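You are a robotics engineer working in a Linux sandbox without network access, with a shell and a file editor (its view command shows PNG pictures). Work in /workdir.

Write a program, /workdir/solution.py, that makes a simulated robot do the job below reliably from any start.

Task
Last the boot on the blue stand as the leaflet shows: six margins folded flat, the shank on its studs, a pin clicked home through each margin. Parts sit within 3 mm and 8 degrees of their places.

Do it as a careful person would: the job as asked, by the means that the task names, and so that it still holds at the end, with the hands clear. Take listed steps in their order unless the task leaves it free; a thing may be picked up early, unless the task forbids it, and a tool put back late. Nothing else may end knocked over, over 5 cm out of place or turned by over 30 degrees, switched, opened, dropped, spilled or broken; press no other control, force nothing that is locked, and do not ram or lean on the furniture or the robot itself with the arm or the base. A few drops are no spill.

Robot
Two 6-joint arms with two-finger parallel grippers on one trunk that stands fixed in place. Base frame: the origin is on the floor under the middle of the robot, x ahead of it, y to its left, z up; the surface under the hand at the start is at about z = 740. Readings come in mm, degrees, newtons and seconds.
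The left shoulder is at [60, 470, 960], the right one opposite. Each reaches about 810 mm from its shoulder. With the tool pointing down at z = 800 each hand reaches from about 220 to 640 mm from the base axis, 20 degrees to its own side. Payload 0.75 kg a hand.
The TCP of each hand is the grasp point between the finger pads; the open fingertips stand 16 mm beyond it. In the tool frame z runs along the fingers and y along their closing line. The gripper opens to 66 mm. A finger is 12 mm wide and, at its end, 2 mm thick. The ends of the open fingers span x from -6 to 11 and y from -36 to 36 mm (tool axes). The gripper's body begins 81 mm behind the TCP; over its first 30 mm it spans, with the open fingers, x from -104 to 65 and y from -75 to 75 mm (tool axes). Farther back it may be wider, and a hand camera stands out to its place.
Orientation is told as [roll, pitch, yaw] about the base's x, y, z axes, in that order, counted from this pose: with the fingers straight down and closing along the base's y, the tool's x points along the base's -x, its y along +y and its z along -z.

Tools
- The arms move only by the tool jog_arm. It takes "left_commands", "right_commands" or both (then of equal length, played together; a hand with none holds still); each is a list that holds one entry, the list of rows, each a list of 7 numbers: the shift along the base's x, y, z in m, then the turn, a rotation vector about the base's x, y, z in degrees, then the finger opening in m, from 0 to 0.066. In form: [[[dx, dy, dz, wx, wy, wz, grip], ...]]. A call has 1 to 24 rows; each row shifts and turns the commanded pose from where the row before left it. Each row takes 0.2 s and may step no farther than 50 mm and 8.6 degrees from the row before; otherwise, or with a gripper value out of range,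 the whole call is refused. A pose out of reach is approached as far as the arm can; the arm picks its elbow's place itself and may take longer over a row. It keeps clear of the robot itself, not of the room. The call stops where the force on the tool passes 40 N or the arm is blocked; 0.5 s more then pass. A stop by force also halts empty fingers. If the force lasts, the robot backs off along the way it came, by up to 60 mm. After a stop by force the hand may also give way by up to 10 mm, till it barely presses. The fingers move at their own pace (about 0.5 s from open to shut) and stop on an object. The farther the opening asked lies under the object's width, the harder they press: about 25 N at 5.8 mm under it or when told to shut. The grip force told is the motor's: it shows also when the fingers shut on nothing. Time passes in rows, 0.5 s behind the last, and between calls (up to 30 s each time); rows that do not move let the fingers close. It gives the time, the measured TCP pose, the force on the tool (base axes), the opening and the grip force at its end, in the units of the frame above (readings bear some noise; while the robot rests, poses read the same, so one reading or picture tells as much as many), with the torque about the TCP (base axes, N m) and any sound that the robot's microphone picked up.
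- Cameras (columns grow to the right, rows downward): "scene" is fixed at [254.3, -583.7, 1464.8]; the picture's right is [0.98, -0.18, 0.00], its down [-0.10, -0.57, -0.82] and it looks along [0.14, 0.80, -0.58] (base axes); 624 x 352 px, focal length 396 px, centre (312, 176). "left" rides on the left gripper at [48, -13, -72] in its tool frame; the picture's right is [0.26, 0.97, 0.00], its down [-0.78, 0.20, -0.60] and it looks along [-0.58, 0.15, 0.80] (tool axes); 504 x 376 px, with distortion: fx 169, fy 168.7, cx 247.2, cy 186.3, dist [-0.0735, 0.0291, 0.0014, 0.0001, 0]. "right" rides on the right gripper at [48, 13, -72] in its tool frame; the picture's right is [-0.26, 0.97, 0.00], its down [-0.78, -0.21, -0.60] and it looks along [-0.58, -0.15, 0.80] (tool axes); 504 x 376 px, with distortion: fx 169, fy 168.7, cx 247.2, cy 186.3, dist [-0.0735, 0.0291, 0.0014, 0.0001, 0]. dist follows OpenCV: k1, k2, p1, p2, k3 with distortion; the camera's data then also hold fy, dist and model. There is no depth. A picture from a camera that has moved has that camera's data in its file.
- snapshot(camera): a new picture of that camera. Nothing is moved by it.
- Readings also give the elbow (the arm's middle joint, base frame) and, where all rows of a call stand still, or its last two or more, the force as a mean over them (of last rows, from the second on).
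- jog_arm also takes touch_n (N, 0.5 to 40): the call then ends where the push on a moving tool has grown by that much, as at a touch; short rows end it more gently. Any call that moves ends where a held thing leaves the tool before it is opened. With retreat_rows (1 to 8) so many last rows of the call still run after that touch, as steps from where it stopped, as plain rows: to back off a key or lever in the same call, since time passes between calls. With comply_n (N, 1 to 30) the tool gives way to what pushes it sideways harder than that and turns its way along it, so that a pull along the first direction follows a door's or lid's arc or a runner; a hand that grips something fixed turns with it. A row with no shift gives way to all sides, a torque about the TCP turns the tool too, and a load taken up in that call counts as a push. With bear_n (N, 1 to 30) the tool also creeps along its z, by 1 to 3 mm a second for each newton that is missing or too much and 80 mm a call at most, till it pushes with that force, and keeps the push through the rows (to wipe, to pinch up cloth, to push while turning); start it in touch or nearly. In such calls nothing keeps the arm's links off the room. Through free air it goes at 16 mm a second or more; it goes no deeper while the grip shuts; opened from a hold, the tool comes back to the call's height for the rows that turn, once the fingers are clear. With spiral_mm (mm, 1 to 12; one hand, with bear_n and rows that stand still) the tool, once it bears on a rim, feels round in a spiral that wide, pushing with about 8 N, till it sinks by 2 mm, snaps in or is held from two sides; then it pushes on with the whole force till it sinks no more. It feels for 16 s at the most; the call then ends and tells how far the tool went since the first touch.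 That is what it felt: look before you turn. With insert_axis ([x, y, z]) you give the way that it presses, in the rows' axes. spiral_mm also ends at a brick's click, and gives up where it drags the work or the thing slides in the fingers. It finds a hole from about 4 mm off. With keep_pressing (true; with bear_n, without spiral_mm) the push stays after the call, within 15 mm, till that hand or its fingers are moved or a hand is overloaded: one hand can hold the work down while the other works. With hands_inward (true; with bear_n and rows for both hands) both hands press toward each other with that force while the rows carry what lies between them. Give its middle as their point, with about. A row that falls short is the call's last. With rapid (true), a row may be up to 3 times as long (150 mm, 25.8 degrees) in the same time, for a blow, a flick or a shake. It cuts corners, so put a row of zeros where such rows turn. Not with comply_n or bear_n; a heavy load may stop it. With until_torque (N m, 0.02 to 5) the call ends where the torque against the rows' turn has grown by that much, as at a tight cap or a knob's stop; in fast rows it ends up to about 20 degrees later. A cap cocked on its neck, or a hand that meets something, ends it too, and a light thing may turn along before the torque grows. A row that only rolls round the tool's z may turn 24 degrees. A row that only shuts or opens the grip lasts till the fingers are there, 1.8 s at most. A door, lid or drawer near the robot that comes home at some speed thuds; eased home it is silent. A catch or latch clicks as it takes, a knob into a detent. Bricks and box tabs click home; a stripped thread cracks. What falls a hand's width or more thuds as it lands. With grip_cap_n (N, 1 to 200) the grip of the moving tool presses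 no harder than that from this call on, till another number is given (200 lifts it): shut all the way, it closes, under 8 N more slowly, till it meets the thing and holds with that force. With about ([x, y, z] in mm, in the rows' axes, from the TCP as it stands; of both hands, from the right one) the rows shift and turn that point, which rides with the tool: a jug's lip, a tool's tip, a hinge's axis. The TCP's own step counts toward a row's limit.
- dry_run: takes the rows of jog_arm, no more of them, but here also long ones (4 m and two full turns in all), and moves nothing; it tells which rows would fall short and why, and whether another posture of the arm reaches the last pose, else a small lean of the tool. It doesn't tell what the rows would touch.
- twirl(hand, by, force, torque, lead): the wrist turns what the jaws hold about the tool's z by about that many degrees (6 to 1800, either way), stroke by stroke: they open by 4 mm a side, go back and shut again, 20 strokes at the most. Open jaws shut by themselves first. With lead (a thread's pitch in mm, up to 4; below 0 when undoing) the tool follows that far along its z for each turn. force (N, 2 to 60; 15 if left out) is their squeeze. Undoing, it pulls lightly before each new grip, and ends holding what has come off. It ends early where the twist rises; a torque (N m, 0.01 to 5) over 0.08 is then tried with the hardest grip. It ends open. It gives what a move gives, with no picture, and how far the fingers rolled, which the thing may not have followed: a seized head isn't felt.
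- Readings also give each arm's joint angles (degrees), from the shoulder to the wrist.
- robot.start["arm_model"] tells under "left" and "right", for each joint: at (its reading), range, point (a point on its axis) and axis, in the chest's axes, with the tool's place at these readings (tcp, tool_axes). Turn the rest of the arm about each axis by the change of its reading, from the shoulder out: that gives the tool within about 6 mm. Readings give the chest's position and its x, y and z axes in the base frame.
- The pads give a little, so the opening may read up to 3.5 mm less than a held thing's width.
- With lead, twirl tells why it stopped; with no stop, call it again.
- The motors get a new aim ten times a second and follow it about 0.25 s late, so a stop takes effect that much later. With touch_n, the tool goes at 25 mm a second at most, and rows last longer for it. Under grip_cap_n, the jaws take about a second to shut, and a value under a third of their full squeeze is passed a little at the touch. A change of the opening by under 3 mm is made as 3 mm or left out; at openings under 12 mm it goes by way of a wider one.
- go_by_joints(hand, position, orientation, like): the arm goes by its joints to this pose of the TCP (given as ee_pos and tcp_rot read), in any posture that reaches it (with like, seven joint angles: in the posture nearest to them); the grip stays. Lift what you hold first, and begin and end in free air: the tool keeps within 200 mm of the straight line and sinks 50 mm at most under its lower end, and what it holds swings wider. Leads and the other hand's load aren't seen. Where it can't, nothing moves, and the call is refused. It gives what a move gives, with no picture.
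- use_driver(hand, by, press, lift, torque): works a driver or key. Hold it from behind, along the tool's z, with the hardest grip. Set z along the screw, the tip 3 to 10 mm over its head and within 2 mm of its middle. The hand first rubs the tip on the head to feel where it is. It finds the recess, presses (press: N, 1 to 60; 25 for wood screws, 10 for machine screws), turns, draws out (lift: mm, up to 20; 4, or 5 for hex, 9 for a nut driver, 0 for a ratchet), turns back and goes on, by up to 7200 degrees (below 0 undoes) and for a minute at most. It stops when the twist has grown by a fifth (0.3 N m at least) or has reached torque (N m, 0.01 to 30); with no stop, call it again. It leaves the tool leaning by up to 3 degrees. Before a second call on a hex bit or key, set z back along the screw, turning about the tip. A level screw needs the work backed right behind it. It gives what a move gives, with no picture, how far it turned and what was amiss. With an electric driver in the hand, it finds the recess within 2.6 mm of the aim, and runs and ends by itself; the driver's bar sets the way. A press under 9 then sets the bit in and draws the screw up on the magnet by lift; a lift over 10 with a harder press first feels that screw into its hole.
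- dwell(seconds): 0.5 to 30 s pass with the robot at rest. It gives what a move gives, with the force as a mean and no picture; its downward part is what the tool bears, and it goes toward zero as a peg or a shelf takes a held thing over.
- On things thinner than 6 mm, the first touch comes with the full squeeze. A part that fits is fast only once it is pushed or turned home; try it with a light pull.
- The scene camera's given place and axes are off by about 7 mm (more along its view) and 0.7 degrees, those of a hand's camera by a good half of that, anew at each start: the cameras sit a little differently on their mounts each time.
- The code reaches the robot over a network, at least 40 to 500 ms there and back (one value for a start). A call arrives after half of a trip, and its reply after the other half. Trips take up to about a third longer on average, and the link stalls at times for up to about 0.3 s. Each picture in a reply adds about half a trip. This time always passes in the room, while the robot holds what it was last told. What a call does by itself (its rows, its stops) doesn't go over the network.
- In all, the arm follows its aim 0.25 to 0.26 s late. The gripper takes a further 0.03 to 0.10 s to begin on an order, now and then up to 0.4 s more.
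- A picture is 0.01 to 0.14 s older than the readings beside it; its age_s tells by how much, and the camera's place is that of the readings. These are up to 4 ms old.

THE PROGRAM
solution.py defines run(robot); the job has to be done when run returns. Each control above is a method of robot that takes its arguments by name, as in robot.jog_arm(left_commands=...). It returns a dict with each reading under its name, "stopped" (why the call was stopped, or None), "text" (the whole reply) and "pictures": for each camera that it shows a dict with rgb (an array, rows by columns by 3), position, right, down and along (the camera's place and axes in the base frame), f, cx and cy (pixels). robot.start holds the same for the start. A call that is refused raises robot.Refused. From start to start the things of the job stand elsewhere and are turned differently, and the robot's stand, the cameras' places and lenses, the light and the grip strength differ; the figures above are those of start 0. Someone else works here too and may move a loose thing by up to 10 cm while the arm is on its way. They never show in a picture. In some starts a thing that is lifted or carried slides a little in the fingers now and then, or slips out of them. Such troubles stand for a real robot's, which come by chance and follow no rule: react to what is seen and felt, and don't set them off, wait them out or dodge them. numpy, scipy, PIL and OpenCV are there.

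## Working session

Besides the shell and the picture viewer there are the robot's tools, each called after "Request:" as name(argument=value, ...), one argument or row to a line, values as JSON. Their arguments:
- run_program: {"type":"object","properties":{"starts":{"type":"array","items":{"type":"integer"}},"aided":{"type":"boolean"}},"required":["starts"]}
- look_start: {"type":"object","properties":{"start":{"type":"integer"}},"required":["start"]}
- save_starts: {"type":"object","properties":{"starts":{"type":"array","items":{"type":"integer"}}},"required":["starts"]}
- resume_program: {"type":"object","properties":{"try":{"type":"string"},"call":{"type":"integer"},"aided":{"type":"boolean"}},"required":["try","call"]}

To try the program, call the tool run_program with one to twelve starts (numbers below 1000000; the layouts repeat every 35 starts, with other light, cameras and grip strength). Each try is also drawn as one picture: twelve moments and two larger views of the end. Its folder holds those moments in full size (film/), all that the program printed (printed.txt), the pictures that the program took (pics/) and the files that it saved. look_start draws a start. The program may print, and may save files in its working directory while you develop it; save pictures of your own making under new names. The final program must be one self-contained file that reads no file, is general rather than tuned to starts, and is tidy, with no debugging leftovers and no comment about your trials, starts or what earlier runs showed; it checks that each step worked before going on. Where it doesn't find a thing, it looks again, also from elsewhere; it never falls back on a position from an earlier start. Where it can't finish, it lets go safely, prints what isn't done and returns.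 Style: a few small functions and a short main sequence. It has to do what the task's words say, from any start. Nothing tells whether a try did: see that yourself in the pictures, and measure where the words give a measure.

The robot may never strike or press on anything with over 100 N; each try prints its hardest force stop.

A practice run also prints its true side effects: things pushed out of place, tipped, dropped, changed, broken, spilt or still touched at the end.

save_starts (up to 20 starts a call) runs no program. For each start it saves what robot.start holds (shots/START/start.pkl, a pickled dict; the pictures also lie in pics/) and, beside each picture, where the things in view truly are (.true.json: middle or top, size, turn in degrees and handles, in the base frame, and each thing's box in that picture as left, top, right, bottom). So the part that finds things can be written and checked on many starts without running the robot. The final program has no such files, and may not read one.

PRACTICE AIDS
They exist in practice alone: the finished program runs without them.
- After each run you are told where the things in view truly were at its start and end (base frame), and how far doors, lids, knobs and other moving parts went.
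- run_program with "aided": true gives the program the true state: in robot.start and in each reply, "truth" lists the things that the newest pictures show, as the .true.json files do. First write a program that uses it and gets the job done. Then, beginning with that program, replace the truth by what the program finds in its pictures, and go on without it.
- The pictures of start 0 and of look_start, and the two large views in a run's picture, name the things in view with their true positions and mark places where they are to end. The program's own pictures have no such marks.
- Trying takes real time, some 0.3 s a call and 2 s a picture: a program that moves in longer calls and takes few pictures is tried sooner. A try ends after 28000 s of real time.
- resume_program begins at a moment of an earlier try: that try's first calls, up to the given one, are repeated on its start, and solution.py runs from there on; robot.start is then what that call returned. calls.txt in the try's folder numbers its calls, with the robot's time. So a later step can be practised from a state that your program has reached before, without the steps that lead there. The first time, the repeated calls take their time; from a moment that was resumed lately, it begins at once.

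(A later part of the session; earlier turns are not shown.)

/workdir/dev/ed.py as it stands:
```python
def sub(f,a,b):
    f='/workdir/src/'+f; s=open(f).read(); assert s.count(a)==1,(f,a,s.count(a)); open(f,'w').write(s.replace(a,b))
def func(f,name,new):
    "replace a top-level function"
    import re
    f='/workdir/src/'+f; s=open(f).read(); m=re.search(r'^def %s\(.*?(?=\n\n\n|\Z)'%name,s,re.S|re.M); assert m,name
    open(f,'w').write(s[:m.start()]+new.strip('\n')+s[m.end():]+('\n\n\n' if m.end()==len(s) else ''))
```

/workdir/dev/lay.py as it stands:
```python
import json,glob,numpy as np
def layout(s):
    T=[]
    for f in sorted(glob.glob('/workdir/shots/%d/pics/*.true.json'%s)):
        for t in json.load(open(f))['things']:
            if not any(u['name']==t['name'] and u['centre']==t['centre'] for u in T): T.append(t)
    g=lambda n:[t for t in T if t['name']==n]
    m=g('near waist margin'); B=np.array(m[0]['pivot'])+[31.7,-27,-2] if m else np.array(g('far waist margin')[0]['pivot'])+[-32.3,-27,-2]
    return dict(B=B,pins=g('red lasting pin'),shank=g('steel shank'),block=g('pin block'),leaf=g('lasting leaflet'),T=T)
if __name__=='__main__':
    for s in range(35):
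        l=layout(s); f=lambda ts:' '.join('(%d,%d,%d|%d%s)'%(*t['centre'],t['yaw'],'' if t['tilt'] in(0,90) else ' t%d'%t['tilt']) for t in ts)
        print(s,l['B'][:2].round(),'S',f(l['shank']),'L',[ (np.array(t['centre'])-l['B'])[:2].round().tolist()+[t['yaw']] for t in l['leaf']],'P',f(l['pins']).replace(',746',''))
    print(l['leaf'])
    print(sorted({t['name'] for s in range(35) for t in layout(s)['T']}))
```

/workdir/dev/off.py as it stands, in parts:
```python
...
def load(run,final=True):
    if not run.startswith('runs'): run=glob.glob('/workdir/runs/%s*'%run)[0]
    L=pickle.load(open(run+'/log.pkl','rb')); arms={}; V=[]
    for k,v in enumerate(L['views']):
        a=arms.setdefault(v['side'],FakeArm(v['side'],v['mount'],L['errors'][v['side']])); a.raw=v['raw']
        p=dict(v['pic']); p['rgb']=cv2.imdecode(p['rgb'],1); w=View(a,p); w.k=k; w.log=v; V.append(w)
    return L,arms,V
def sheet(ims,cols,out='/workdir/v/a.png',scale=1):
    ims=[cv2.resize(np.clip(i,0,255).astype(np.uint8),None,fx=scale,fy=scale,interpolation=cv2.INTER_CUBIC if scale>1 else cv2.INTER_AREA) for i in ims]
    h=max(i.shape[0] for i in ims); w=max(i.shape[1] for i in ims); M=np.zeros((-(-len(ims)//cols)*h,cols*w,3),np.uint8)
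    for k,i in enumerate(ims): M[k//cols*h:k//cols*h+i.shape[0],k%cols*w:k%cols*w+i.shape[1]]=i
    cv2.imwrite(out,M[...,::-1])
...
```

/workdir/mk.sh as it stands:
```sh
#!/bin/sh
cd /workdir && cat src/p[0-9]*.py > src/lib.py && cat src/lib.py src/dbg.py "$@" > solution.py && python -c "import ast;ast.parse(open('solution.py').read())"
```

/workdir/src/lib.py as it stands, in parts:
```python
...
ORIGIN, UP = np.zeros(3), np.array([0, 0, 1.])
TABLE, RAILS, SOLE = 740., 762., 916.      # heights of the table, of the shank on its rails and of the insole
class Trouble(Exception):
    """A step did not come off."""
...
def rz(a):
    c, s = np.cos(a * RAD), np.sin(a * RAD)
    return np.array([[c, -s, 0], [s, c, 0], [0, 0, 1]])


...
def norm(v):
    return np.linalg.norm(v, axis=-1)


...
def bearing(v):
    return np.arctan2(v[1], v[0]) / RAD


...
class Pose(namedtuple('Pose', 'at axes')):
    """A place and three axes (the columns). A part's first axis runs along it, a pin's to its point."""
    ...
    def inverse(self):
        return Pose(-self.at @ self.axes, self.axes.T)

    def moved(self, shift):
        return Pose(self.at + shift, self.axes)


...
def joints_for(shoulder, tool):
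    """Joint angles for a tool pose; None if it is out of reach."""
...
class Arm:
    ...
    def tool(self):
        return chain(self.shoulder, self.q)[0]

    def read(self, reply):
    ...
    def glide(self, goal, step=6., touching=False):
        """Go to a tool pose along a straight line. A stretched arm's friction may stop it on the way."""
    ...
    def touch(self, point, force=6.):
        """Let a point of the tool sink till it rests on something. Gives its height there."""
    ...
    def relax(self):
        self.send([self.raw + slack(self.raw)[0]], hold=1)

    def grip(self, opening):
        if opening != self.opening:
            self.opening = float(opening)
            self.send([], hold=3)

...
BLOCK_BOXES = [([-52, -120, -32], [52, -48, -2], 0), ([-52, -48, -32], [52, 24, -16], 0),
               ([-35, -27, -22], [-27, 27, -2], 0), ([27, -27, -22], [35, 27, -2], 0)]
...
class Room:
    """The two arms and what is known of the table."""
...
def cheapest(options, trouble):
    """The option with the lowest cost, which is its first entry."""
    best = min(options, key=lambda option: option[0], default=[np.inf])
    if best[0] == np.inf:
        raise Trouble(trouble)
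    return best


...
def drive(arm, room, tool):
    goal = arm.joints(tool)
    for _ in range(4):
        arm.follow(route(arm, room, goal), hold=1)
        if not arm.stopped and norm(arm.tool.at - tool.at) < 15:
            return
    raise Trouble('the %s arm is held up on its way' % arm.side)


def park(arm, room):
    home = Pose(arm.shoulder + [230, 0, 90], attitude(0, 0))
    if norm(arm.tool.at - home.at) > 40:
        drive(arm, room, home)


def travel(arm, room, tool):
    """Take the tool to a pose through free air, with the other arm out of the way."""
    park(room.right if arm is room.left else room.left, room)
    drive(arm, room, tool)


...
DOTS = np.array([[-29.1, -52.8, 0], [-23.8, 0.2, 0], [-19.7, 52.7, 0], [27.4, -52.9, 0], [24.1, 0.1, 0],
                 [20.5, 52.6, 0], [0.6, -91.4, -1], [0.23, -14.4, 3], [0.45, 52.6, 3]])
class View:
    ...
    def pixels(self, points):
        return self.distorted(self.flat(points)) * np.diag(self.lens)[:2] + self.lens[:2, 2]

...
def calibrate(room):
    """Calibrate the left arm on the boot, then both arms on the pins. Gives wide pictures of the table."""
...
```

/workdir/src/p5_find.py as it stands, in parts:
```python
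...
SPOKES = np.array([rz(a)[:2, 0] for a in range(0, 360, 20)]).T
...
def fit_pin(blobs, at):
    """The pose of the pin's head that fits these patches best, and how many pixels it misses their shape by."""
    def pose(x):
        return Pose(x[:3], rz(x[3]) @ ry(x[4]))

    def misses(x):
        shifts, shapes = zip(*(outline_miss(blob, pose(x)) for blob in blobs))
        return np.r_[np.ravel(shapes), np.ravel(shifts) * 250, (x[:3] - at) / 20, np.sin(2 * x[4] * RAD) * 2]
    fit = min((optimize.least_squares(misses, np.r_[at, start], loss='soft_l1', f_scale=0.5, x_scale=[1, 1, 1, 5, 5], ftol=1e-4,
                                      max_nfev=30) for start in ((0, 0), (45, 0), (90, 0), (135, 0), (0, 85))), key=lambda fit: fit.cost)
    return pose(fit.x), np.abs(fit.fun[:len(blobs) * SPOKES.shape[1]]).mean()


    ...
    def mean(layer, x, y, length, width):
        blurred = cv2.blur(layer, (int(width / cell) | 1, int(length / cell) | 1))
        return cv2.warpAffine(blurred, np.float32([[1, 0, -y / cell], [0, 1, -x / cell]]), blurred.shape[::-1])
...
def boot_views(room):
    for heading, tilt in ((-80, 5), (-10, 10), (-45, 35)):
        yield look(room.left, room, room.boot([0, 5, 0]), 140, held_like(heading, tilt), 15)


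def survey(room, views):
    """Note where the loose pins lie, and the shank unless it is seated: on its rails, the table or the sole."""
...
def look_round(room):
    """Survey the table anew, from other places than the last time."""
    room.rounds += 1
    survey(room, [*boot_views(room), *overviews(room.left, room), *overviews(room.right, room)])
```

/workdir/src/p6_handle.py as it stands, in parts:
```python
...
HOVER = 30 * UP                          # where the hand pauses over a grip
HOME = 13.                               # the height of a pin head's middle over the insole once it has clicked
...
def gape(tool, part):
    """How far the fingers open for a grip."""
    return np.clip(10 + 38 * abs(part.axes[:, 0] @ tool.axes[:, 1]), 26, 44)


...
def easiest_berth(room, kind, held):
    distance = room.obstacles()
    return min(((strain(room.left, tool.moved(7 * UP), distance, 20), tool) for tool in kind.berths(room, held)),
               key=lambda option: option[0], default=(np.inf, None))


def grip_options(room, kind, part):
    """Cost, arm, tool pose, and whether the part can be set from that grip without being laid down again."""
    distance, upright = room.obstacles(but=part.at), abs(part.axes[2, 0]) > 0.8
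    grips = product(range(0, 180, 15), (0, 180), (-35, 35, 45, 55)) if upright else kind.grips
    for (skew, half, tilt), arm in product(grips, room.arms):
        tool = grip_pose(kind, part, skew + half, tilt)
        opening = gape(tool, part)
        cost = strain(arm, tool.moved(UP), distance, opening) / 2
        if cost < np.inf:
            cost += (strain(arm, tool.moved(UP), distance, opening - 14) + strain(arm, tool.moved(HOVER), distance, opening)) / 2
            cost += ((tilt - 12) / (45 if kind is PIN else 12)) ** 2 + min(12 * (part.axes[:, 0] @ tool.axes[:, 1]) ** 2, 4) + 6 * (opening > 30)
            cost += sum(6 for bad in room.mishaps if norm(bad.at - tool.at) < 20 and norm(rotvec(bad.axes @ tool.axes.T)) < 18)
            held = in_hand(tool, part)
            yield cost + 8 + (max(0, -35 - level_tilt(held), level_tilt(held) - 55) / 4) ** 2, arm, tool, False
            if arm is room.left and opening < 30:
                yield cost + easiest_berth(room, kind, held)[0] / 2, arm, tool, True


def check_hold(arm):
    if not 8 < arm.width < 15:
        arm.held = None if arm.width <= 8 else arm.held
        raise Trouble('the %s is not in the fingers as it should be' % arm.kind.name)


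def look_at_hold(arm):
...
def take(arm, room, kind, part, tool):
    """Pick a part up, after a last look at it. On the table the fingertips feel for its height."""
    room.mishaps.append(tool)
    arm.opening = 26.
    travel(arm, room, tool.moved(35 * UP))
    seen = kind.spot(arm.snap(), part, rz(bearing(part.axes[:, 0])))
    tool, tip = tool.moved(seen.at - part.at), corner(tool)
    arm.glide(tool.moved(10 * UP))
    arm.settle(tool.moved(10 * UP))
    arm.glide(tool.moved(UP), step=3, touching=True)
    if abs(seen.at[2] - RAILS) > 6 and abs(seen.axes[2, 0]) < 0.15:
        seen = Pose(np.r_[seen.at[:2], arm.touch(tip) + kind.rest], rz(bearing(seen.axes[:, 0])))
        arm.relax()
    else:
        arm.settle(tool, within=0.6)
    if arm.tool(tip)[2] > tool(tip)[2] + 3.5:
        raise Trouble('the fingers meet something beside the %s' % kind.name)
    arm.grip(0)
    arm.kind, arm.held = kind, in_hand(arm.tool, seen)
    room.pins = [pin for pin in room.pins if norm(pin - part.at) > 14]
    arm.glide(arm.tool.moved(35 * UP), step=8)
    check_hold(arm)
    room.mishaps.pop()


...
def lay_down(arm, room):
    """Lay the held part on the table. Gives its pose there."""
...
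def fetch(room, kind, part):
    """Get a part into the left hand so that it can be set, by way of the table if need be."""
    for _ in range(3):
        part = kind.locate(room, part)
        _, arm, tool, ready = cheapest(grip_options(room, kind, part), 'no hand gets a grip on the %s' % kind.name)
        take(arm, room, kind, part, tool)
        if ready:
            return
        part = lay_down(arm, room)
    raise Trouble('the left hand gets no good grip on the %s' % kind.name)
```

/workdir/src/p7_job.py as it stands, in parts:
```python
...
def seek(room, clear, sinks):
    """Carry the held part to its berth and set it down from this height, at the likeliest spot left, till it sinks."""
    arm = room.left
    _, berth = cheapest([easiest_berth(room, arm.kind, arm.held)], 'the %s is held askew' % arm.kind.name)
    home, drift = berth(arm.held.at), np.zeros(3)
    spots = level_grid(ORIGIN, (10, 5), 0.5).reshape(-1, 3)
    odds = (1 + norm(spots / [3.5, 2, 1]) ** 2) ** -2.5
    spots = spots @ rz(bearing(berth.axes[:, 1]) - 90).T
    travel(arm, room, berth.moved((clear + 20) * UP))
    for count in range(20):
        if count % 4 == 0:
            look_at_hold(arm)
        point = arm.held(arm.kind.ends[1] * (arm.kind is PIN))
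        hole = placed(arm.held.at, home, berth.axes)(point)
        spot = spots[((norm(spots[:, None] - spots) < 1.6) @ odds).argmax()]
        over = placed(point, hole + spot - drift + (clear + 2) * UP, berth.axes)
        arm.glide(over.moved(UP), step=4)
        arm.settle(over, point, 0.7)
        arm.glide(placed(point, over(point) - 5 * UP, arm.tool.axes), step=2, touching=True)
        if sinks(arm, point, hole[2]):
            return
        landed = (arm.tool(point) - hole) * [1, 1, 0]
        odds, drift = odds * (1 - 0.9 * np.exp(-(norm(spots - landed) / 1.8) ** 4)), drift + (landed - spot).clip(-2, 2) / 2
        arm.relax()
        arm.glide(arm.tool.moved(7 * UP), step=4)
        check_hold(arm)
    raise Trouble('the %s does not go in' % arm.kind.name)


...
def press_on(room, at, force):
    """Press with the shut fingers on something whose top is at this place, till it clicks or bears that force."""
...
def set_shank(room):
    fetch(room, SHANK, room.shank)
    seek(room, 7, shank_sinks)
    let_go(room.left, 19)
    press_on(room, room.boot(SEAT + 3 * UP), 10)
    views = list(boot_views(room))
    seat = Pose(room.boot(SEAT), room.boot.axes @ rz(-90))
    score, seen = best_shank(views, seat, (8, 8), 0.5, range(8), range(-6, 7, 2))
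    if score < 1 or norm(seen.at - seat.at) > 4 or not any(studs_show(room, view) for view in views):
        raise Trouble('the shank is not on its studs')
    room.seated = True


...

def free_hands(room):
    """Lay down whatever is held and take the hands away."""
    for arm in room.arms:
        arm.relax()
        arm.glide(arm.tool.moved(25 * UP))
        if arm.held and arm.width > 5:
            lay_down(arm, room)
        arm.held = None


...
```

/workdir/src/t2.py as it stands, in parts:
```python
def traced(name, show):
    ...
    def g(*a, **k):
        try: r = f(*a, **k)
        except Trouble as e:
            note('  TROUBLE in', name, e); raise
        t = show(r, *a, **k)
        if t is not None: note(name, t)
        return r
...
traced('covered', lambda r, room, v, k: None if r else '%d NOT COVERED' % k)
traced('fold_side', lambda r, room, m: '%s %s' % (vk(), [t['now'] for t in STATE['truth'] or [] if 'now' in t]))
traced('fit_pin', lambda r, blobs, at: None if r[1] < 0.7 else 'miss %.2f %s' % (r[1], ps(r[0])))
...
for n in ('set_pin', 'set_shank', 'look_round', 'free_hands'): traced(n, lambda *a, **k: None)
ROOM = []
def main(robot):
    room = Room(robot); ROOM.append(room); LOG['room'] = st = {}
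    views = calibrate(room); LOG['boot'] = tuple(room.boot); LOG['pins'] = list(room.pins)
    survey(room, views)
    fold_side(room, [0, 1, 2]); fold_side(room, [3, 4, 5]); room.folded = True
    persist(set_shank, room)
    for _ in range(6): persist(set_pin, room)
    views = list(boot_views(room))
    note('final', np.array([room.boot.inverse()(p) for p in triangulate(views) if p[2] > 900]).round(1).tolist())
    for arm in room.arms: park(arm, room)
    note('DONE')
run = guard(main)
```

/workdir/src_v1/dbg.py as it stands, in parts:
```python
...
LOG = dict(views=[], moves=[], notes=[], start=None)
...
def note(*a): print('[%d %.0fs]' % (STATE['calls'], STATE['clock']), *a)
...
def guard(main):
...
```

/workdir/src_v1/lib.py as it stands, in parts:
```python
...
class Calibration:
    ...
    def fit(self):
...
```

```bash
cd /workdir/dev && python - <<'EOF'
from lay import *
for n in (25,12,27,19,7,23,28,9,17,24):
    l=layout(n); print(n,l['B'],[(b['centre'],b.get('size'),b['yaw']) for b in l['block']],[(b['centre'],b.get('size'),b['yaw']) for b in l['shank']])
    print('   ',[(b['centre'],b['yaw'],b['tilt']) for b in l['pins'] if np.linalg.norm(np.array(b['centre'])-l['block'][0]['centre'])<100])
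print(l['pins'][0])
EOF
```

```text
25 [412.7 224.  916. ] [([398.0, -20.0, 750.0], [104.0, 150.0, 20.0], -90.0)] [([443.0, -20.0, 762.0], [96.0, 13.0, 5.0], -90.0)]
    [([399.0, 37.0, 747.0], 15.0, 93)]
12 [412.7 224.  916. ] [([398.0, -20.0, 750.0], [104.0, 150.0, 20.0], -90.0)] [([443.0, -20.0, 762.0], [96.0, 13.0, 5.0], -90.0)]
    [([418.0, 38.0, 747.0], 110.0, 93)]
27 [462.7 174.  916. ] [([434.0, -71.0, 750.0], [104.0, 150.0, 20.0], -86.0)] [([479.0, -68.0, 762.0], [96.0, 13.0, 5.0], -86.0)]
    [([443.0, -95.0, 752.0], 1.0, 90)]
19 [512.7 224.  916. ] [([502.0, -10.0, 750.0], [104.0, 150.0, 20.0], -83.0)] [([547.0, -5.0, 762.0], [96.0, 13.0, 5.0], -83.0)]
    [([510.0, 22.0, 752.0], 15.0, 90)]
7 [512.7 224.  916. ] [([498.0, -20.0, 750.0], [104.0, 150.0, 20.0], -90.0)] [([543.0, -20.0, 762.0], [96.0, 13.0, 5.0], -90.0)]
    [([505.0, 37.0, 750.0], 152.0, 108), ([466.0, -105.0, 746.0], -136.0, 90)]
23 [512.7 224.  916. ] [([498.0, -20.0, 750.0], [104.0, 150.0, 20.0], -90.0)] [([543.0, -20.0, 762.0], [96.0, 13.0, 5.0], -90.0)]
    [([522.0, -109.0, 746.0], 15.0, 90), ([505.0, 9.0, 752.0], -174.0, 90)]
28 [462.7 224.  916. ] [([448.0, -20.0, 750.0], [104.0, 150.0, 20.0], -90.0)] [([493.0, -20.0, 762.0], [96.0, 13.0, 5.0], -90.0)]
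    [([458.0, 11.0, 752.0], -27.0, 90)]
9 [412.7 274.  916. ] [([411.0, 33.0, 750.0], [104.0, 150.0, 20.0], -90.0)] [([456.0, 33.0, 762.0], [96.0, 13.0, 5.0], -90.0)]
    [([420.0, 64.0, 752.0], 162.0, 90)]
17 [512.7 224.  916. ] [([498.0, -20.0, 750.0], [104.0, 150.0, 20.0], -90.0)] [([543.0, -20.0, 762.0], [96.0, 13.0, 5.0], -90.0)]
    [([509.0, -59.0, 752.0], 171.0, 90), ([492.0, 10.0, 764.0], 173.0, 0)]
24 [462.7 174.  916. ] [([448.0, -70.0, 750.0], [104.0, 150.0, 20.0], -90.0)] [([493.0, -70.0, 762.0], [96.0, 13.0, 5.0], -90.0)]
    [([525.0, -78.0, 751.0], -30.0, 112)]
{'name': 'red lasting pin', 'centre': [579.0, -30.0, 746.0], 'size': [12.0, 12.0, 32.0], 'yaw': -88.0, 'tilt': 90, 'foot_top_z': [740.0, 752.0]}
```

```bash
cd /workdir/dev && cat sh.py && python - <<'EOF'
from off import *
L,arms,V=load('018_start35')
ims=[]
S=Pose(np.array([493,30,762.]),rz(-90))
for k in (29,30,14,64):
    v=V[k]; im=cv2.resize(v.rgb.astype(np.uint8),None,fx=3,fy=3,interpolation=cv2.INTER_CUBIC)
    for lo,hi,_ in BLOCK_BOXES:
        P=np.array([[lo[0],lo[1],hi[2]],[hi[0],lo[1],hi[2]],[hi[0],hi[1],hi[2]],[lo[0],hi[1],hi[2]]],float)
        px=(v.pixels(S(P))+.5)*3
        for p in px: cv2.circle(im,tuple(np.int32(p)),2,(0,255,0),-1)
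    c=np.int32(v.pixels(S([0,-30,-10]))*3); im=cv2.getRectSubPix(im,(700,520),tuple(map(float,c))); ims.append(im)
sheet(ims,2)
EOF
```

```text
from off import *
L,arms,V=load(sys.argv[1])
sheet([tag(V[int(k)]) for k in sys.argv[2:]],3 if len(sys.argv)>6 else 2,scale=1 if len(sys.argv)>6 else 1.4)<stdin>:10: RuntimeWarning: invalid value encountered in cast
```

View /workdir/v/a.png

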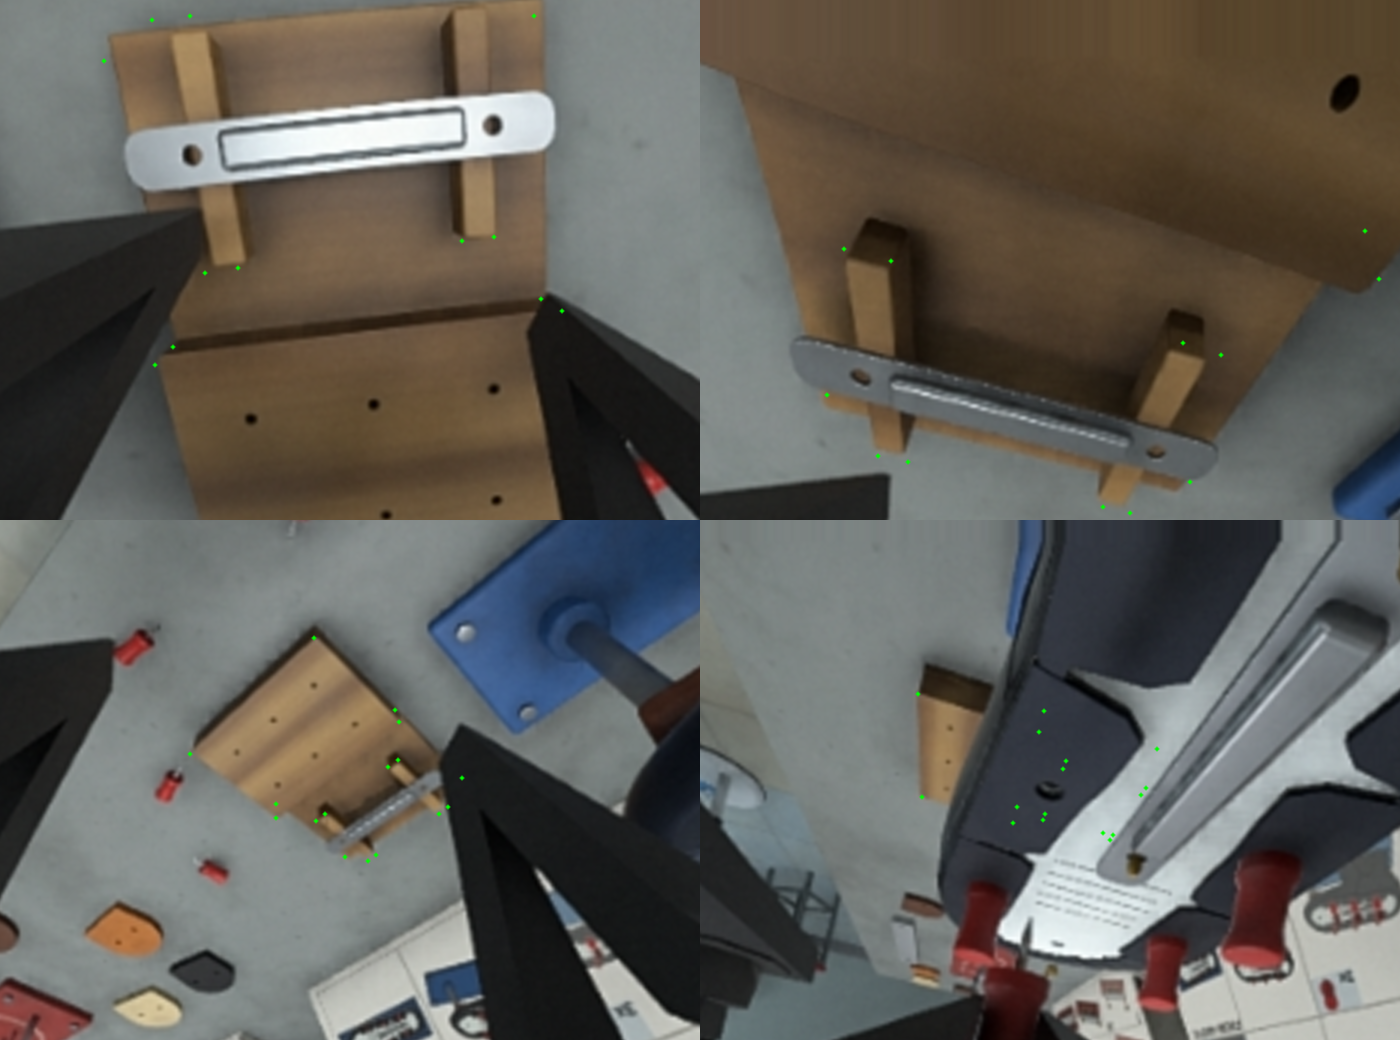

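```bash
cd /workdir/dev && cat > /tmp/e.py <<'EOF'
import sys; sys.path.insert(0,'/workdir/dev')
from ed import *
f='p6_handle.py'
sub(f,"if arm is room.left and opening < 30:","if arm is room.left and opening < 28:")
func(f,'check_hold','''
def check_hold(arm):
    if arm.width < 8:
        arm.held = None
        raise Trouble('the %s is not in the fingers' % arm.kind.name)
''')
sub(f,"""    arm.opening = 26.
    travel(arm, room, tool.moved(35 * UP))
    seen""","""    arm.opening = gape(tool, part)
    travel(arm, room, tool.moved(HOVER))
    seen""")
sub(f,"""    if abs(seen.at[2] - RAILS) > 6 and abs(seen.axes[2, 0]) < 0.15:
        seen = Pose(np.r_[seen.at[:2], arm.touch(tip) + kind.rest], rz(bearing(seen.axes[:, 0])))
""","""    if seen.at[2] < RAILS - 6 and seen.axes[2, 0] == 0:
        seen = Pose(np.r_[seen.at[:2], arm.touch(tip) + kind.rest], seen.axes)
""")
sub(f,"""    arm.glide(arm.tool.moved(35 * UP), step=8)
    check_hold(arm)""","""    arm.glide(arm.tool.moved(HOVER), step=8)
    check_hold(arm)""")
func(f,'let_go','''
def let_go(arm, play=15):
    arm.relax()
    arm.grip(arm.width + play)
    arm.held = None
    arm.glide(arm.tool.moved(HOVER), step=8)
''')
sub(f,"travel(arm, room, tool.moved(35 * UP))\n    arm.glide(tool.moved(3 * UP))","travel(arm, room, tool.moved(HOVER))\n    arm.glide(tool.moved(3 * UP))")
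sub(f,"""        if ready:
            return
""","""        if ready and arm.width < 15 and easiest_berth(room, kind, arm.held)[0] < np.inf:
            return
""")
sub(f,"for _ in range(3):\n        part = kind.locate","for _ in range(4):\n        part = kind.locate")
f='p5_find.py'
sub(f,"""    return pose(fit.x), np.abs(fit.fun[:len(blobs) * SPOKES.shape[1]]).mean()""","""    pin = pose(fit.x)
    if abs(pin.axes[2, 0]) < 0.15:
        pin = pose(fit.x * [1, 1, 1, 1, 0])
    return pin, np.abs(fit.fun[:len(blobs) * SPOKES.shape[1]]).mean()""")
f='p7_job.py'
sub(f,"let_go(room.left, 19)","let_go(room.left, 7)")
sub(f,"""    _, berth = cheapest([easiest_berth(room, arm.kind, arm.held)], 'the %s is held askew' % arm.kind.name)
""","""    _, berth = easiest_berth(room, arm.kind, arm.held)
""")
EOF
python /tmp/e.py; grep -n "axes\[2, 0\]" ../src/p[0-9]*.py
```

```text
../src/p1_arm.py:134:    return TIP - np.sign(tool.axes[2, 0]) * TIP_EDGE
../src/p5_find.py:53:    if abs(pin.axes[2, 0]) < 0.15:
../src/p5_find.py:103:            ahead, behind = (sum(shaft(blob.view, way) for blob in blobs) + 0.2 * (way.axes[2, 0] < -0.8) for way in ways)
../src/p6_handle.py:72:    distance, upright = room.obstacles(but=part.at), abs(part.axes[2, 0]) > 0.8
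../src/p6_handle.py:112:    if seen.at[2] < RAILS - 6 and seen.axes[2, 0] == 0:
```

```bash
cd /workdir/dev && cat > /tmp/e.py <<'EOF'
import sys; sys.path.insert(0,'/workdir/dev')
from ed import *
sub('p6_handle.py',"if seen.at[2] < RAILS - 6 and seen.axes[2, 0] == 0:","if abs(seen.at[2] - RAILS) > 6 and abs(seen.axes[2, 0]) < 0.1:")
f='p7_job.py'
s=open('/workdir/src/'+f).read()
s=s[:s.index('def free_hands')]+'''def inspect(room):
    """Look at the finished work, and press again on a pin that stands high."""
    seen = triangulate(list(boot_views(room)))
    for hole in room.pinned:
        home = room.boot(DOTS[hole] + HOME * UP)
        pin = min(seen, key=lambda at: norm(at - home), default=ORIGIN)
        if norm(pin - home) > 8:
            print('the pin in hole %d has clicked, but the last look does not show it' % (hole + 1))
        elif pin[2] - home[2] > 2.5:
            press_on(room, home + 12 * UP, 22)


def prepare(room):
    survey(room, calibrate(room))


def free_hands(room):
    """Lay down whatever is held and take the hands away."""
    for arm in room.arms:
        arm.relax()
        if arm.held and arm.width > 5:
            arm.glide(arm.tool.moved(20 * UP))
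            lay_down(arm, room)
        arm.held = None
        park(arm, room)


def persist(step, room, *details, attempts=8):
    """Do a step; when it goes wrong, free the hands, look round and begin it again."""
    for attempt in range(1, attempts + 1):
        try:
            if attempt > 1:
                room.rounds += 1
                free_hands(room)
                if room.shank:
                    look_round(room)
            return step(room, *details)
        except Trouble as trouble:
            print('%s, attempt %d: %s' % (step.__name__, attempt, trouble))
            if attempt == attempts:
                raise


def left_to_do(room):
    return ['folding the margins'] * (not room.folded) + ['the shank'] * (not room.seated) + ['%d pins' % (6 - len(room.pinned))]


def run(robot):
    room = Room(robot)
    try:
        persist(prepare, room, attempts=3)
        persist(fold_side, room, [0, 1, 2])
        persist(fold_side, room, [3, 4, 5])
        room.folded = True
        persist(set_shank, room)
        for _ in range(6):
            persist(set_pin, room)
        inspect(room)
    except (Trouble, robot.Refused) as trouble:
        print('Stopped, as %s. Not done: %s.' % (trouble, ', '.join(left_to_do(room))))
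    try:
        free_hands(room)
    except (Trouble, robot.Refused) as trouble:
        print('The hands are not parked, as %s.' % trouble)
'''
open('/workdir/src/'+f,'w').write(s)
sub('p5_find.py',"""    room.rounds += 1
    survey""","    survey")
s=open('/workdir/src/t2.py').read()
s=s.replace("""            note('  TROUBLE in', name, e); raise""","""            if not hasattr(e, 'told'): note('  TROUBLE in', name, e)
            e.told = 1; raise""")
s=s.replace("""traced('fold_side', lambda r, room, m:""","""traced('fold_side', lambda r, room, m:""")
s=s[:s.index('ROOM = []')]+'''ROOM = []
_room = Room.__init__
def room_init(s, robot): _room(s, robot); ROOM.append(s)
Room.__init__ = room_init
_tri = triangulate
def triangulate(views):
    r = _tri(views)
    if len(ROOM[0].pinned) == 6: note('final', np.array([ROOM[0].boot.inverse()(p) for p in r if p[2] > 900]).round(1).tolist())
    return r
_run = run
def main(robot):
    _run(robot); room = ROOM[0]; LOG['boot'] = tuple(room.boot)
    note('DONE' if len(room.pinned) == 6 else 'NOT DONE')
run = guard(main)
'''
open('/workdir/src/t2.py','w').write(s)
EOF
python /tmp/e.py; cd .. && ./mk.sh src/t2.py; sed -n '/^def free_hands/,/^def persist/p' src/p7_job.py
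```

```text
def free_hands(room):
    """Lay down whatever is held and take the hands away."""
    for arm in room.arms:
        arm.relax()
        if arm.held and arm.width > 5:
            arm.glide(arm.tool.moved(20 * UP))
            lay_down(arm, room)
        arm.held = None
        park(arm, room)


def persist(step, room, *details, attempts=8):
```

```bash
cd /workdir/dev && cat > /tmp/e.py <<'EOF'
import sys; sys.path.insert(0,'/workdir/dev')
from ed import *
func('p7_job.py','free_hands','''
def free_hands(room):
    """Lay down whatever is held and take the hands away."""
    for arm in room.arms:
        arm.relax()
        if joints_for(arm.shoulder, arm.tool.moved(HOVER)) is not None:
            arm.glide(arm.tool.moved(HOVER))
    for arm in room.arms:
        if arm.held and arm.width > 5:
            lay_down(arm, room)
        arm.held = None
        park(arm, room)
''')
EOF
python /tmp/e.py; cd .. && ./mk.sh src/t2.py
```

```text
(no output)
```

Request:
run_program(
  starts=[52,60,67,39],
  aided=true,
)

```text
start 52: the program ran to its end; ended at 994 s after 461 calls; force stops 0; side effects: lasting shank on the floor; picture: runs/020_start52/film.png
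truly, at the start (base frame, mm): steel shank middle [543.0, -20.0, 762.0], turned -90.0 degrees; red lasting pin middle [356.0, 180.0, 746.0], turned -88.0 degrees; red lasting pin middle [583.0, 60.0, 746.0], turned -174.0 degrees; red lasting pin middle [496.0, -178.0, 746.0], turned -78.0 degrees; red lasting pin middle [509.0, -60.0, 752.0], turned 171.0 degrees; red lasting pin middle [492.0, 10.0, 764.0], turned 173.0 degrees; red lasting pin middle [467.0, -123.0, 746.0], turned 179.0 degrees; near ball margin middle [474.0, 171.0, 926.0], turned to 77.9 degrees (shut 0.0, open 80.0); near waist margin middle [480.0, 224.0, 926.0], turned to 75.9 degrees (shut 0.0, open 80.0); near heel margin middle [484.0, 277.0, 926.0], turned to 77.1 degrees (shut 0.0, open 80.0); far ball margin middle [550.0, 171.0, 926.0], turned to 76.6 degrees (shut 0.0, open 80.0); far waist margin middle [546.0, 224.0, 926.0], turned to 74.1 degrees (shut 0.0, open 80.0); far heel margin middle [542.0, 277.0, 926.0], turned to 74.5 degrees (shut 0.0, open 80.0); pin block middle [498.0, -20.0, 750.0], turned -90.0 degrees; orange heel lift middle [510.0, -270.0, 744.0], turned -88.0 degrees; brown heel lift middle [419.0, -360.0, 744.0], turned -100.0 degrees
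truly, at the end (base frame, mm): steel shank middle [151.0, 292.0, 2.0], turned -107.0 degrees; red lasting pin middle [356.0, 180.0, 746.0], turned -88.0 degrees; red lasting pin middle [496.0, -178.0, 746.0], turned -78.0 degrees; red lasting pin middle [509.0, -60.0, 752.0], turned 174.0 degrees; red lasting pin middle [492.0, 10.0, 765.0], turned 173.0 degrees; red lasting pin middle [467.0, -123.0, 746.0], turned 179.0 degrees; near heel margin middle [491.0, 277.0, 917.0], turned to -0.0 degrees (shut 0.0, open 80.0); far heel margin middle [535.0, 277.0, 917.0], turned to -0.0 degrees (shut 0.0, open 80.0); near waist margin middle [487.0, 223.0, 917.0], turned to -0.0 degrees (shut 0.0, open 80.0); press bar middle [388.0, -545.0, 746.0], turned -90.0 degrees; far waist margin middle [539.0, 223.0, 917.0], turned to -0.0 degrees (shut 0.0, open 80.0); brown heel lift middle [419.0, -360.0, 744.0], turned -100.0 degrees; near ball margin middle [482.0, 171.0, 917.0], turned to -0.0 degrees (shut 0.0, open 80.0); far ball margin middle [543.0, 171.0, 917.0], turned to -0.0 degrees (shut 0.0, open 80.0); orange heel lift middle [419.0, -730.0, 744.0], turned -83.0 degrees; orange heel lift middle [510.0, -270.0, 744.0], turned -88.0 degrees
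truly, parts that move: near ball margin turns from 0 (shut) to 80 (open) degrees: 77.9 at the start, -0 to 77.9 on the way, -0 at the end; near waist margin turns from 0 (shut) to 80 (open) degrees: 75.9 at the start, -0 to 75.9 on the way, -0 at the end; near heel margin turns from 0 (shut) to 80 (open) degrees: 77.1 at the start, -0 to 77.1 on the way, -0 at the end; far ball margin turns from 0 (shut) to 80 (open) degrees: 76.6 at the start, -0 to 76.6 on the way, -0 at the end; far waist margin turns from 0 (shut) to 80 (open) degrees: 74.1 at the start, -0 to 74.1 on the way, -0 at the end; far heel margin turns from 0 (shut) to 80 (open) degrees: 74.5 at the start, -0 to 74.5 on the way, -0 at the end
3.  921. ] y-93 e0
[450 959s] survey v137 shank [507.8 243.  921. ] y-93 e0 pins [[495.0, -171.0, 747.0], [473.0, -122.0, 745.0], [491.0, 12.0, 769.0], [507.0, -64.0, 754.0], [589.0, 64.0, 747.0], [353.0, 188.0, 746.0]]
[456 982s]   best_shank 2 0.98 [512.8 246.1 917. ] y-89 e0
[456 982s]   best_shank 2 1.08 [512.8 246.1 917. ] y-89 e0
[456 982s]   TROUBLE in locate_shank the shank is not plain to see
set_shank, attempt 8: the shank is not plain to see
Stopped, as the shank is not plain to see. Not done: the shank, 6 pins.
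[461 994s] NOT DONE
[461 994s] END real 615 s, cpu 62 s, 140 pictures

start 60: the program ran to its end; ended at 1042 s after 629 calls; force stops 0; side effects: none; picture: runs/020_start60/film.png
truly, at the start (base frame, mm): steel shank middle [443.0, -20.0, 762.0], turned -90.0 degrees; red lasting pin middle [399.0, 37.0, 747.0], turned 15.0 degrees; red lasting pin middle [363.0, -136.0, 746.0], turned -159.0 degrees; red lasting pin middle [268.0, -78.0, 746.0], turned -54.0 degrees; red lasting pin middle [487.0, -135.0, 746.0], turned 120.0 degrees; red lasting pin middle [298.0, 111.0, 746.0], turned 109.0 degrees; red lasting pin middle [270.0, 195.0, 746.0], turned 91.0 degrees; near ball margin middle [374.0, 171.0, 926.0], turned to 77.9 degrees (shut 0.0, open 80.0); near waist margin middle [380.0, 224.0, 926.0], turned to 75.9 degrees (shut 0.0, open 80.0); far ball margin middle [450.0, 171.0, 926.0], turned to 76.6 degrees (shut 0.0, open 80.0); near heel margin middle [384.0, 277.0, 926.0], turned to 77.1 degrees (shut 0.0, open 80.0); far waist margin middle [446.0, 224.0, 926.0], turned to 74.1 degrees (shut 0.0, open 80.0); far heel margin middle [442.0, 277.0, 926.0], turned to 74.5 degrees (shut 0.0, open 80.0); pin block middle [398.0, -20.0, 750.0], turned -90.0 degrees; orange heel lift middle [410.0, -270.0, 744.0], turned -88.0 degrees; brown heel lift middle [319.0, -360.0, 744.0], turned -100.0 degrees
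truly, at the end (base frame, mm): steel shank middle [413.0, 243.0, 919.0], turned 90.0 degrees; red lasting pin middle [393.0, 277.0, 923.0], turned 81.0 degrees; red lasting pin middle [384.0, 171.0, 923.0], turned 75.0 degrees; red lasting pin middle [440.0, 171.0, 923.0], turned 90.0 degrees; red lasting pin middle [389.0, 224.0, 923.0], turned 61.0 degrees; red lasting pin middle [433.0, 277.0, 923.0], turned 96.0 degrees; red lasting pin middle [437.0, 224.0, 923.0], turned 99.0 degrees; near heel margin middle [391.0, 277.0, 917.0], turned to -0.0 degrees (shut 0.0, open 80.0); far heel margin middle [435.0, 277.0, 917.0], turned to -0.0 degrees (shut 0.0, open 80.0); near waist margin middle [387.0, 223.0, 917.0], turned to -0.0 degrees (shut 0.0, open 80.0); far waist margin middle [439.0, 223.0, 917.0], turned to -0.0 degrees (shut 0.0, open 80.0); orange flannel middle [354.0, 609.0, 759.0], its own corners [[269.0, 605.0, 741.0], [362.0, 541.0, 742.0], [458.0, 608.0, 742.0], [292.0, 697.0, 745.0]], 30% lying open; near ball margin middle [382.0, 171.0, 917.0], turned to -0.0 degrees (shut 0.0, open 80.0); press bar middle [288.0, -545.0, 746.0], turned -90.0 degrees; far ball margin middle [443.0, 171.0, 917.0], turned to -0.0 degrees (shut 0.0, open 80.0); brown heel lift middle [319.0, -360.0, 744.0], turned -100.0 degrees
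truly, parts that move: near ball margin turns from 0 (shut) to 80 (open) degrees: 77.9 at the start, -0 to 77.9 on the way, -0 at the end; near waist margin turns from 0 (shut) to 80 (open) degrees: 75.9 at the start, -0 to 75.9 on the way, -0 at the end; far ball margin turns from 0 (shut) to 80 (open) degrees: 76.6 at the start, -0 to 76.6 on the way, -0 at the end; near heel margin turns from 0 (shut) to 80 (open) degrees: 77.1 at the start, -0 to 77.1 on the way, -0 at the end; far waist margin turns from 0 (shut) to 80 (open) degrees: 74.1 at the start, -0 to 74.1 on the way, -0 at the end; far heel margin turns from 0 (shut) to 80 (open) degrees: 74.5 at the start, -0 to 74.5 on the way, -0 at the end
n v87 by [-2.8 -1.3  0. ] at [386.2 279.5 961.4] TRUE [391.0, 274.0, 961.0] y79.0 t3
[596 994s] pin_sinks True h-87 t56 from [-1.3 -0.1] to [-0.2 -0.3] 6:7.7 9:5.7 12:4.0 15:3.9 18:3.8 21:4.2 24:4.2 27:4.1
[614 1017s]   touch left [945.1, 944.2, 943.9]
[616 1019s] TEXT ['heard: snap']
[618 1021s] press_on 10:-1.9 13:-3.5
[624 1033s] final [[24.0, -0.8, 12.0], [-24.2, -0.8, 13.0], [20.6, 52.3, 12.4], [-28.6, -57.9, 6.8], [27.1, -53.5, 12.5], [-20.4, 52.6, 14.1]]
the pin in hole 1 has clicked, but the last look does not show it
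[629 1042s] DONE
[629 1042s] END real 673 s, cpu 33 s, 91 pictures

start 67: the program ran to its end; ended at 1051 s after 604 calls; force stops 0; side effects: none; picture: runs/020_start67/film.png
truly, at the start (base frame, mm): steel shank middle [493.0, -70.0, 762.0], turned -90.0 degrees; red lasting pin middle [500.0, -203.0, 746.0], turned -87.0 degrees; red lasting pin middle [384.0, 76.0, 746.0], turned 63.0 degrees; red lasting pin middle [290.0, 50.0, 746.0], turned -156.0 degrees; red lasting pin middle [375.0, 129.0, 746.0], turned 46.0 degrees; red lasting pin middle [565.0, -50.0, 746.0], turned 121.0 degrees; red lasting pin middle [336.0, -186.0, 746.0], turned 16.0 degrees; near waist margin middle [430.0, 174.0, 926.0], turned to 75.9 degrees (shut 0.0, open 80.0); near ball margin middle [424.0, 121.0, 926.0], turned to 77.9 degrees (shut 0.0, open 80.0); near heel margin middle [434.0, 227.0, 926.0], turned to 77.1 degrees (shut 0.0, open 80.0); far waist margin middle [496.0, 174.0, 926.0], turned to 74.1 degrees (shut 0.0, open 80.0); far heel margin middle [492.0, 227.0, 926.0], turned to 74.5 degrees (shut 0.0, open 80.0); far ball margin middle [500.0, 121.0, 926.0], turned to 76.6 degrees (shut 0.0, open 80.0); pin block middle [448.0, -70.0, 750.0], turned -90.0 degrees; orange heel lift middle [460.0, -320.0, 744.0], turned -88.0 degrees
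truly, at the end (base frame, mm): steel shank middle [464.0, 193.0, 919.0], turned 90.0 degrees; red lasting pin middle [439.0, 174.0, 923.0], turned 122.0 degrees; red lasting pin middle [483.0, 227.0, 923.0], turned -141.0 degrees; red lasting pin middle [490.0, 121.0, 923.0], turned 77.0 degrees; red lasting pin middle [487.0, 175.0, 923.0], turned 96.0 degrees; red lasting pin middle [443.0, 227.0, 923.0], turned 78.0 degrees; red lasting pin middle [434.0, 121.0, 923.0], turned 12.0 degrees; near heel margin middle [441.0, 227.0, 917.0], turned to -0.0 degrees (shut 0.0, open 80.0); brown heel lift middle [369.0, -410.0, 744.0], turned -100.0 degrees; press bar middle [338.0, -595.0, 746.0], turned -90.0 degrees; far heel margin middle [485.0, 227.0, 917.0], turned to -0.0 degrees (shut 0.0, open 80.0); near waist margin middle [437.0, 173.0, 917.0], turned to -0.0 degrees (shut 0.0, open 80.0); orange heel lift middle [460.0, -320.0, 744.0], turned -88.0 degrees; far waist margin middle [489.0, 173.0, 917.0], turned to -0.0 degrees (shut 0.0, open 80.0); near ball margin middle [432.0, 121.0, 917.0], turned to -0.0 degrees (shut 0.0, open 80.0); cream heel lift middle [550.0, -411.0, 744.0], turned -100.0 degrees
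truly, parts that move: near waist margin turns from 0 (shut) to 80 (open) degrees: 75.9 at the start, -0 to 75.9 on the way, -0 at the end; near ball margin turns from 0 (shut) to 80 (open) degrees: 77.9 at the start, -0 to 77.9 on the way, -0 at the end; near heel margin turns from 0 (shut) to 80 (open) degrees: 77.1 at the start, -0 to 77.1 on the way, -0 at the end; far waist margin turns from 0 (shut) to 80 (open) degrees: 74.1 at the start, -0 to 74.1 on the way, -0 at the end; far heel margin turns from 0 (shut) to 80 (open) degrees: 74.5 at the start, -0 to 74.5 on the way, -0 at the end; far ball margin turns from 0 (shut) to 80 (open) degrees: 76.6 at the start, -0 to 76.6 on the way, -0 at the end
  0. ] 
[569 999s]   touch left [740.5, 740.4]
[572 1002s] take left h-80 t-35 w10.6 held [ 2.6  0.  11.9] a36 TRUE [313.0, 162.0, 746.0] y9.0 t90
[575 1010s] spot_pin v89 by [-0.3 -0.   0. ] at [443.4 223.2 954.4] TRUE [441.0, 224.0, 955.0] y79.0 t0
[588 1024s] TEXT ['heard: snap']
[589 1025s] pin_sinks True h-90 t56 from [ 0.1 -0.2] to [0.3 0.1] 6:7.3 9:5.0 12:4.1 15:3.5 18:0.0 18:-0.7
[598 1040s] final [[24.2, 0.3, 12.3], [21.1, 53.3, 12.0], [-23.8, 0.1, 12.5], [-27.7, -57.3, 8.6], [-19.7, 52.9, 13.0], [27.2, -53.0, 12.1]]
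[604 1051s] DONE
[604 1051s] END real 673 s, cpu 33 s, 93 pictures

start 39: the program ran to its end; ended at 1161 s after 583 calls; force stops 0; side effects: none; picture: runs/020_start39/film.png
truly, at the start (base frame, mm): steel shank middle [493.0, -20.0, 762.0], turned -90.0 degrees; red lasting pin middle [356.0, 155.0, 746.0], turned 66.0 degrees; red lasting pin middle [410.0, 109.0, 751.0], turned -180.0 degrees; red lasting pin middle [346.0, 8.0, 746.0], turned -81.0 degrees; red lasting pin middle [589.0, -49.0, 746.0], turned -121.0 degrees; red lasting pin middle [291.0, -65.0, 746.0], turned 150.0 degrees; red lasting pin middle [550.0, -133.0, 746.0], turned -33.0 degrees; near ball margin middle [424.0, 171.0, 926.0], turned to 77.9 degrees (shut 0.0, open 80.0); near waist margin middle [430.0, 224.0, 926.0], turned to 75.9 degrees (shut 0.0, open 80.0); far ball margin middle [500.0, 171.0, 926.0], turned to 76.6 degrees (shut 0.0, open 80.0); near heel margin middle [434.0, 277.0, 926.0], turned to 77.1 degrees (shut 0.0, open 80.0); far waist margin middle [496.0, 224.0, 926.0], turned to 74.1 degrees (shut 0.0, open 80.0); far heel margin middle [492.0, 277.0, 926.0], turned to 74.5 degrees (shut 0.0, open 80.0); pin block middle [448.0, -20.0, 750.0], turned -90.0 degrees; orange heel lift middle [460.0, -270.0, 744.0], turned -88.0 degrees; brown heel lift middle [369.0, -360.0, 744.0], turned -100.0 degrees
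truly, at the end (base frame, mm): steel shank middle [463.0, 244.0, 919.0], turned -89.0 degrees; red lasting pin middle [483.0, 277.0, 923.0], turned 91.0 degrees; red lasting pin middle [434.0, 171.0, 923.0], turned 92.0 degrees; red lasting pin middle [487.0, 224.0, 923.0], turned -134.0 degrees; red lasting pin middle [443.0, 276.0, 923.0], turned 84.0 degrees; red lasting pin middle [490.0, 172.0, 923.0], turned 124.0 degrees; red lasting pin middle [439.0, 224.0, 923.0], turned 125.0 degrees; near heel margin middle [441.0, 277.0, 917.0], turned to -0.0 degrees (shut 0.0, open 80.0); far heel margin middle [485.0, 277.0, 917.0], turned to -0.0 degrees (shut 0.0, open 80.0); near waist margin middle [437.0, 223.0, 917.0], turned to -0.0 degrees (shut 0.0, open 80.0); far waist margin middle [489.0, 223.0, 917.0], turned to -0.0 degrees (shut 0.0, open 80.0); press bar middle [338.0, -545.0, 746.0], turned -90.0 degrees; near ball margin middle [432.0, 171.0, 917.0], turned to -0.0 degrees (shut 0.0, open 80.0); brown heel lift middle [369.0, -360.0, 744.0], turned -100.0 degrees; far ball margin middle [493.0, 171.0, 917.0], turned to -0.0 degrees (shut 0.0, open 80.0); orange heel lift middle [460.0, -270.0, 744.0], turned -88.0 degrees
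truly, parts that move: near ball margin turns from 0 (shut) to 80 (open) degrees: 77.9 at the start, -0 to 77.9 on the way, -0 at the end; near waist margin turns from 0 (shut) to 80 (open) degrees: 75.9 at the start, -0 to 75.9 on the way, -0 at the end; far ball margin turns from 0 (shut) to 80 (open) degrees: 76.6 at the start, -0 to 76.6 on the way, -0 at the end; near heel margin turns from 0 (shut) to 80 (open) degrees: 77.1 at the start, -0 to 77.1 on the way, -0 at the end; far waist margin turns from 0 (shut) to 80 (open) degrees: 74.1 at the start, -0 to 74.1 on the way, -0 at the end; far heel margin turns from 0 (shut) to 80 (open) degrees: 74.5 at the start, -0 to 74.5 on the way, -0 at the end
 ] 
[551 1100s]   touch left [741.5, 741.5]
[554 1105s] take left h100 t-35 w10.4 held [ 3.1  0.  12.4] a35 TRUE [345.0, 90.0, 746.0] y-169.0 t90
[557 1116s] spot_pin v86 by [0.  0.2 0. ] at [450.9 274.5 956.4] TRUE [446.0, 274.0, 956.0] y84.0 t1
[568 1131s] TEXT ['heard: snap']
[569 1133s] pin_sinks True h-89 t55 from [-0.   0.2] to [0.  0.6] 6:7.2 9:5.2 12:4.2 15:3.3 18:-0.8 18:-0.9
[578 1150s] final [[24.6, -0.5, 11.2], [20.5, 52.6, 11.6], [-24.1, -0.4, 11.7], [-20.1, 52.2, 12.6], [-28.8, -54.5, 11.6], [27.4, -53.5, 11.5]]
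[583 1161s] DONE
[583 1161s] END real 710 s, cpu 31 s, 90 pictures
```

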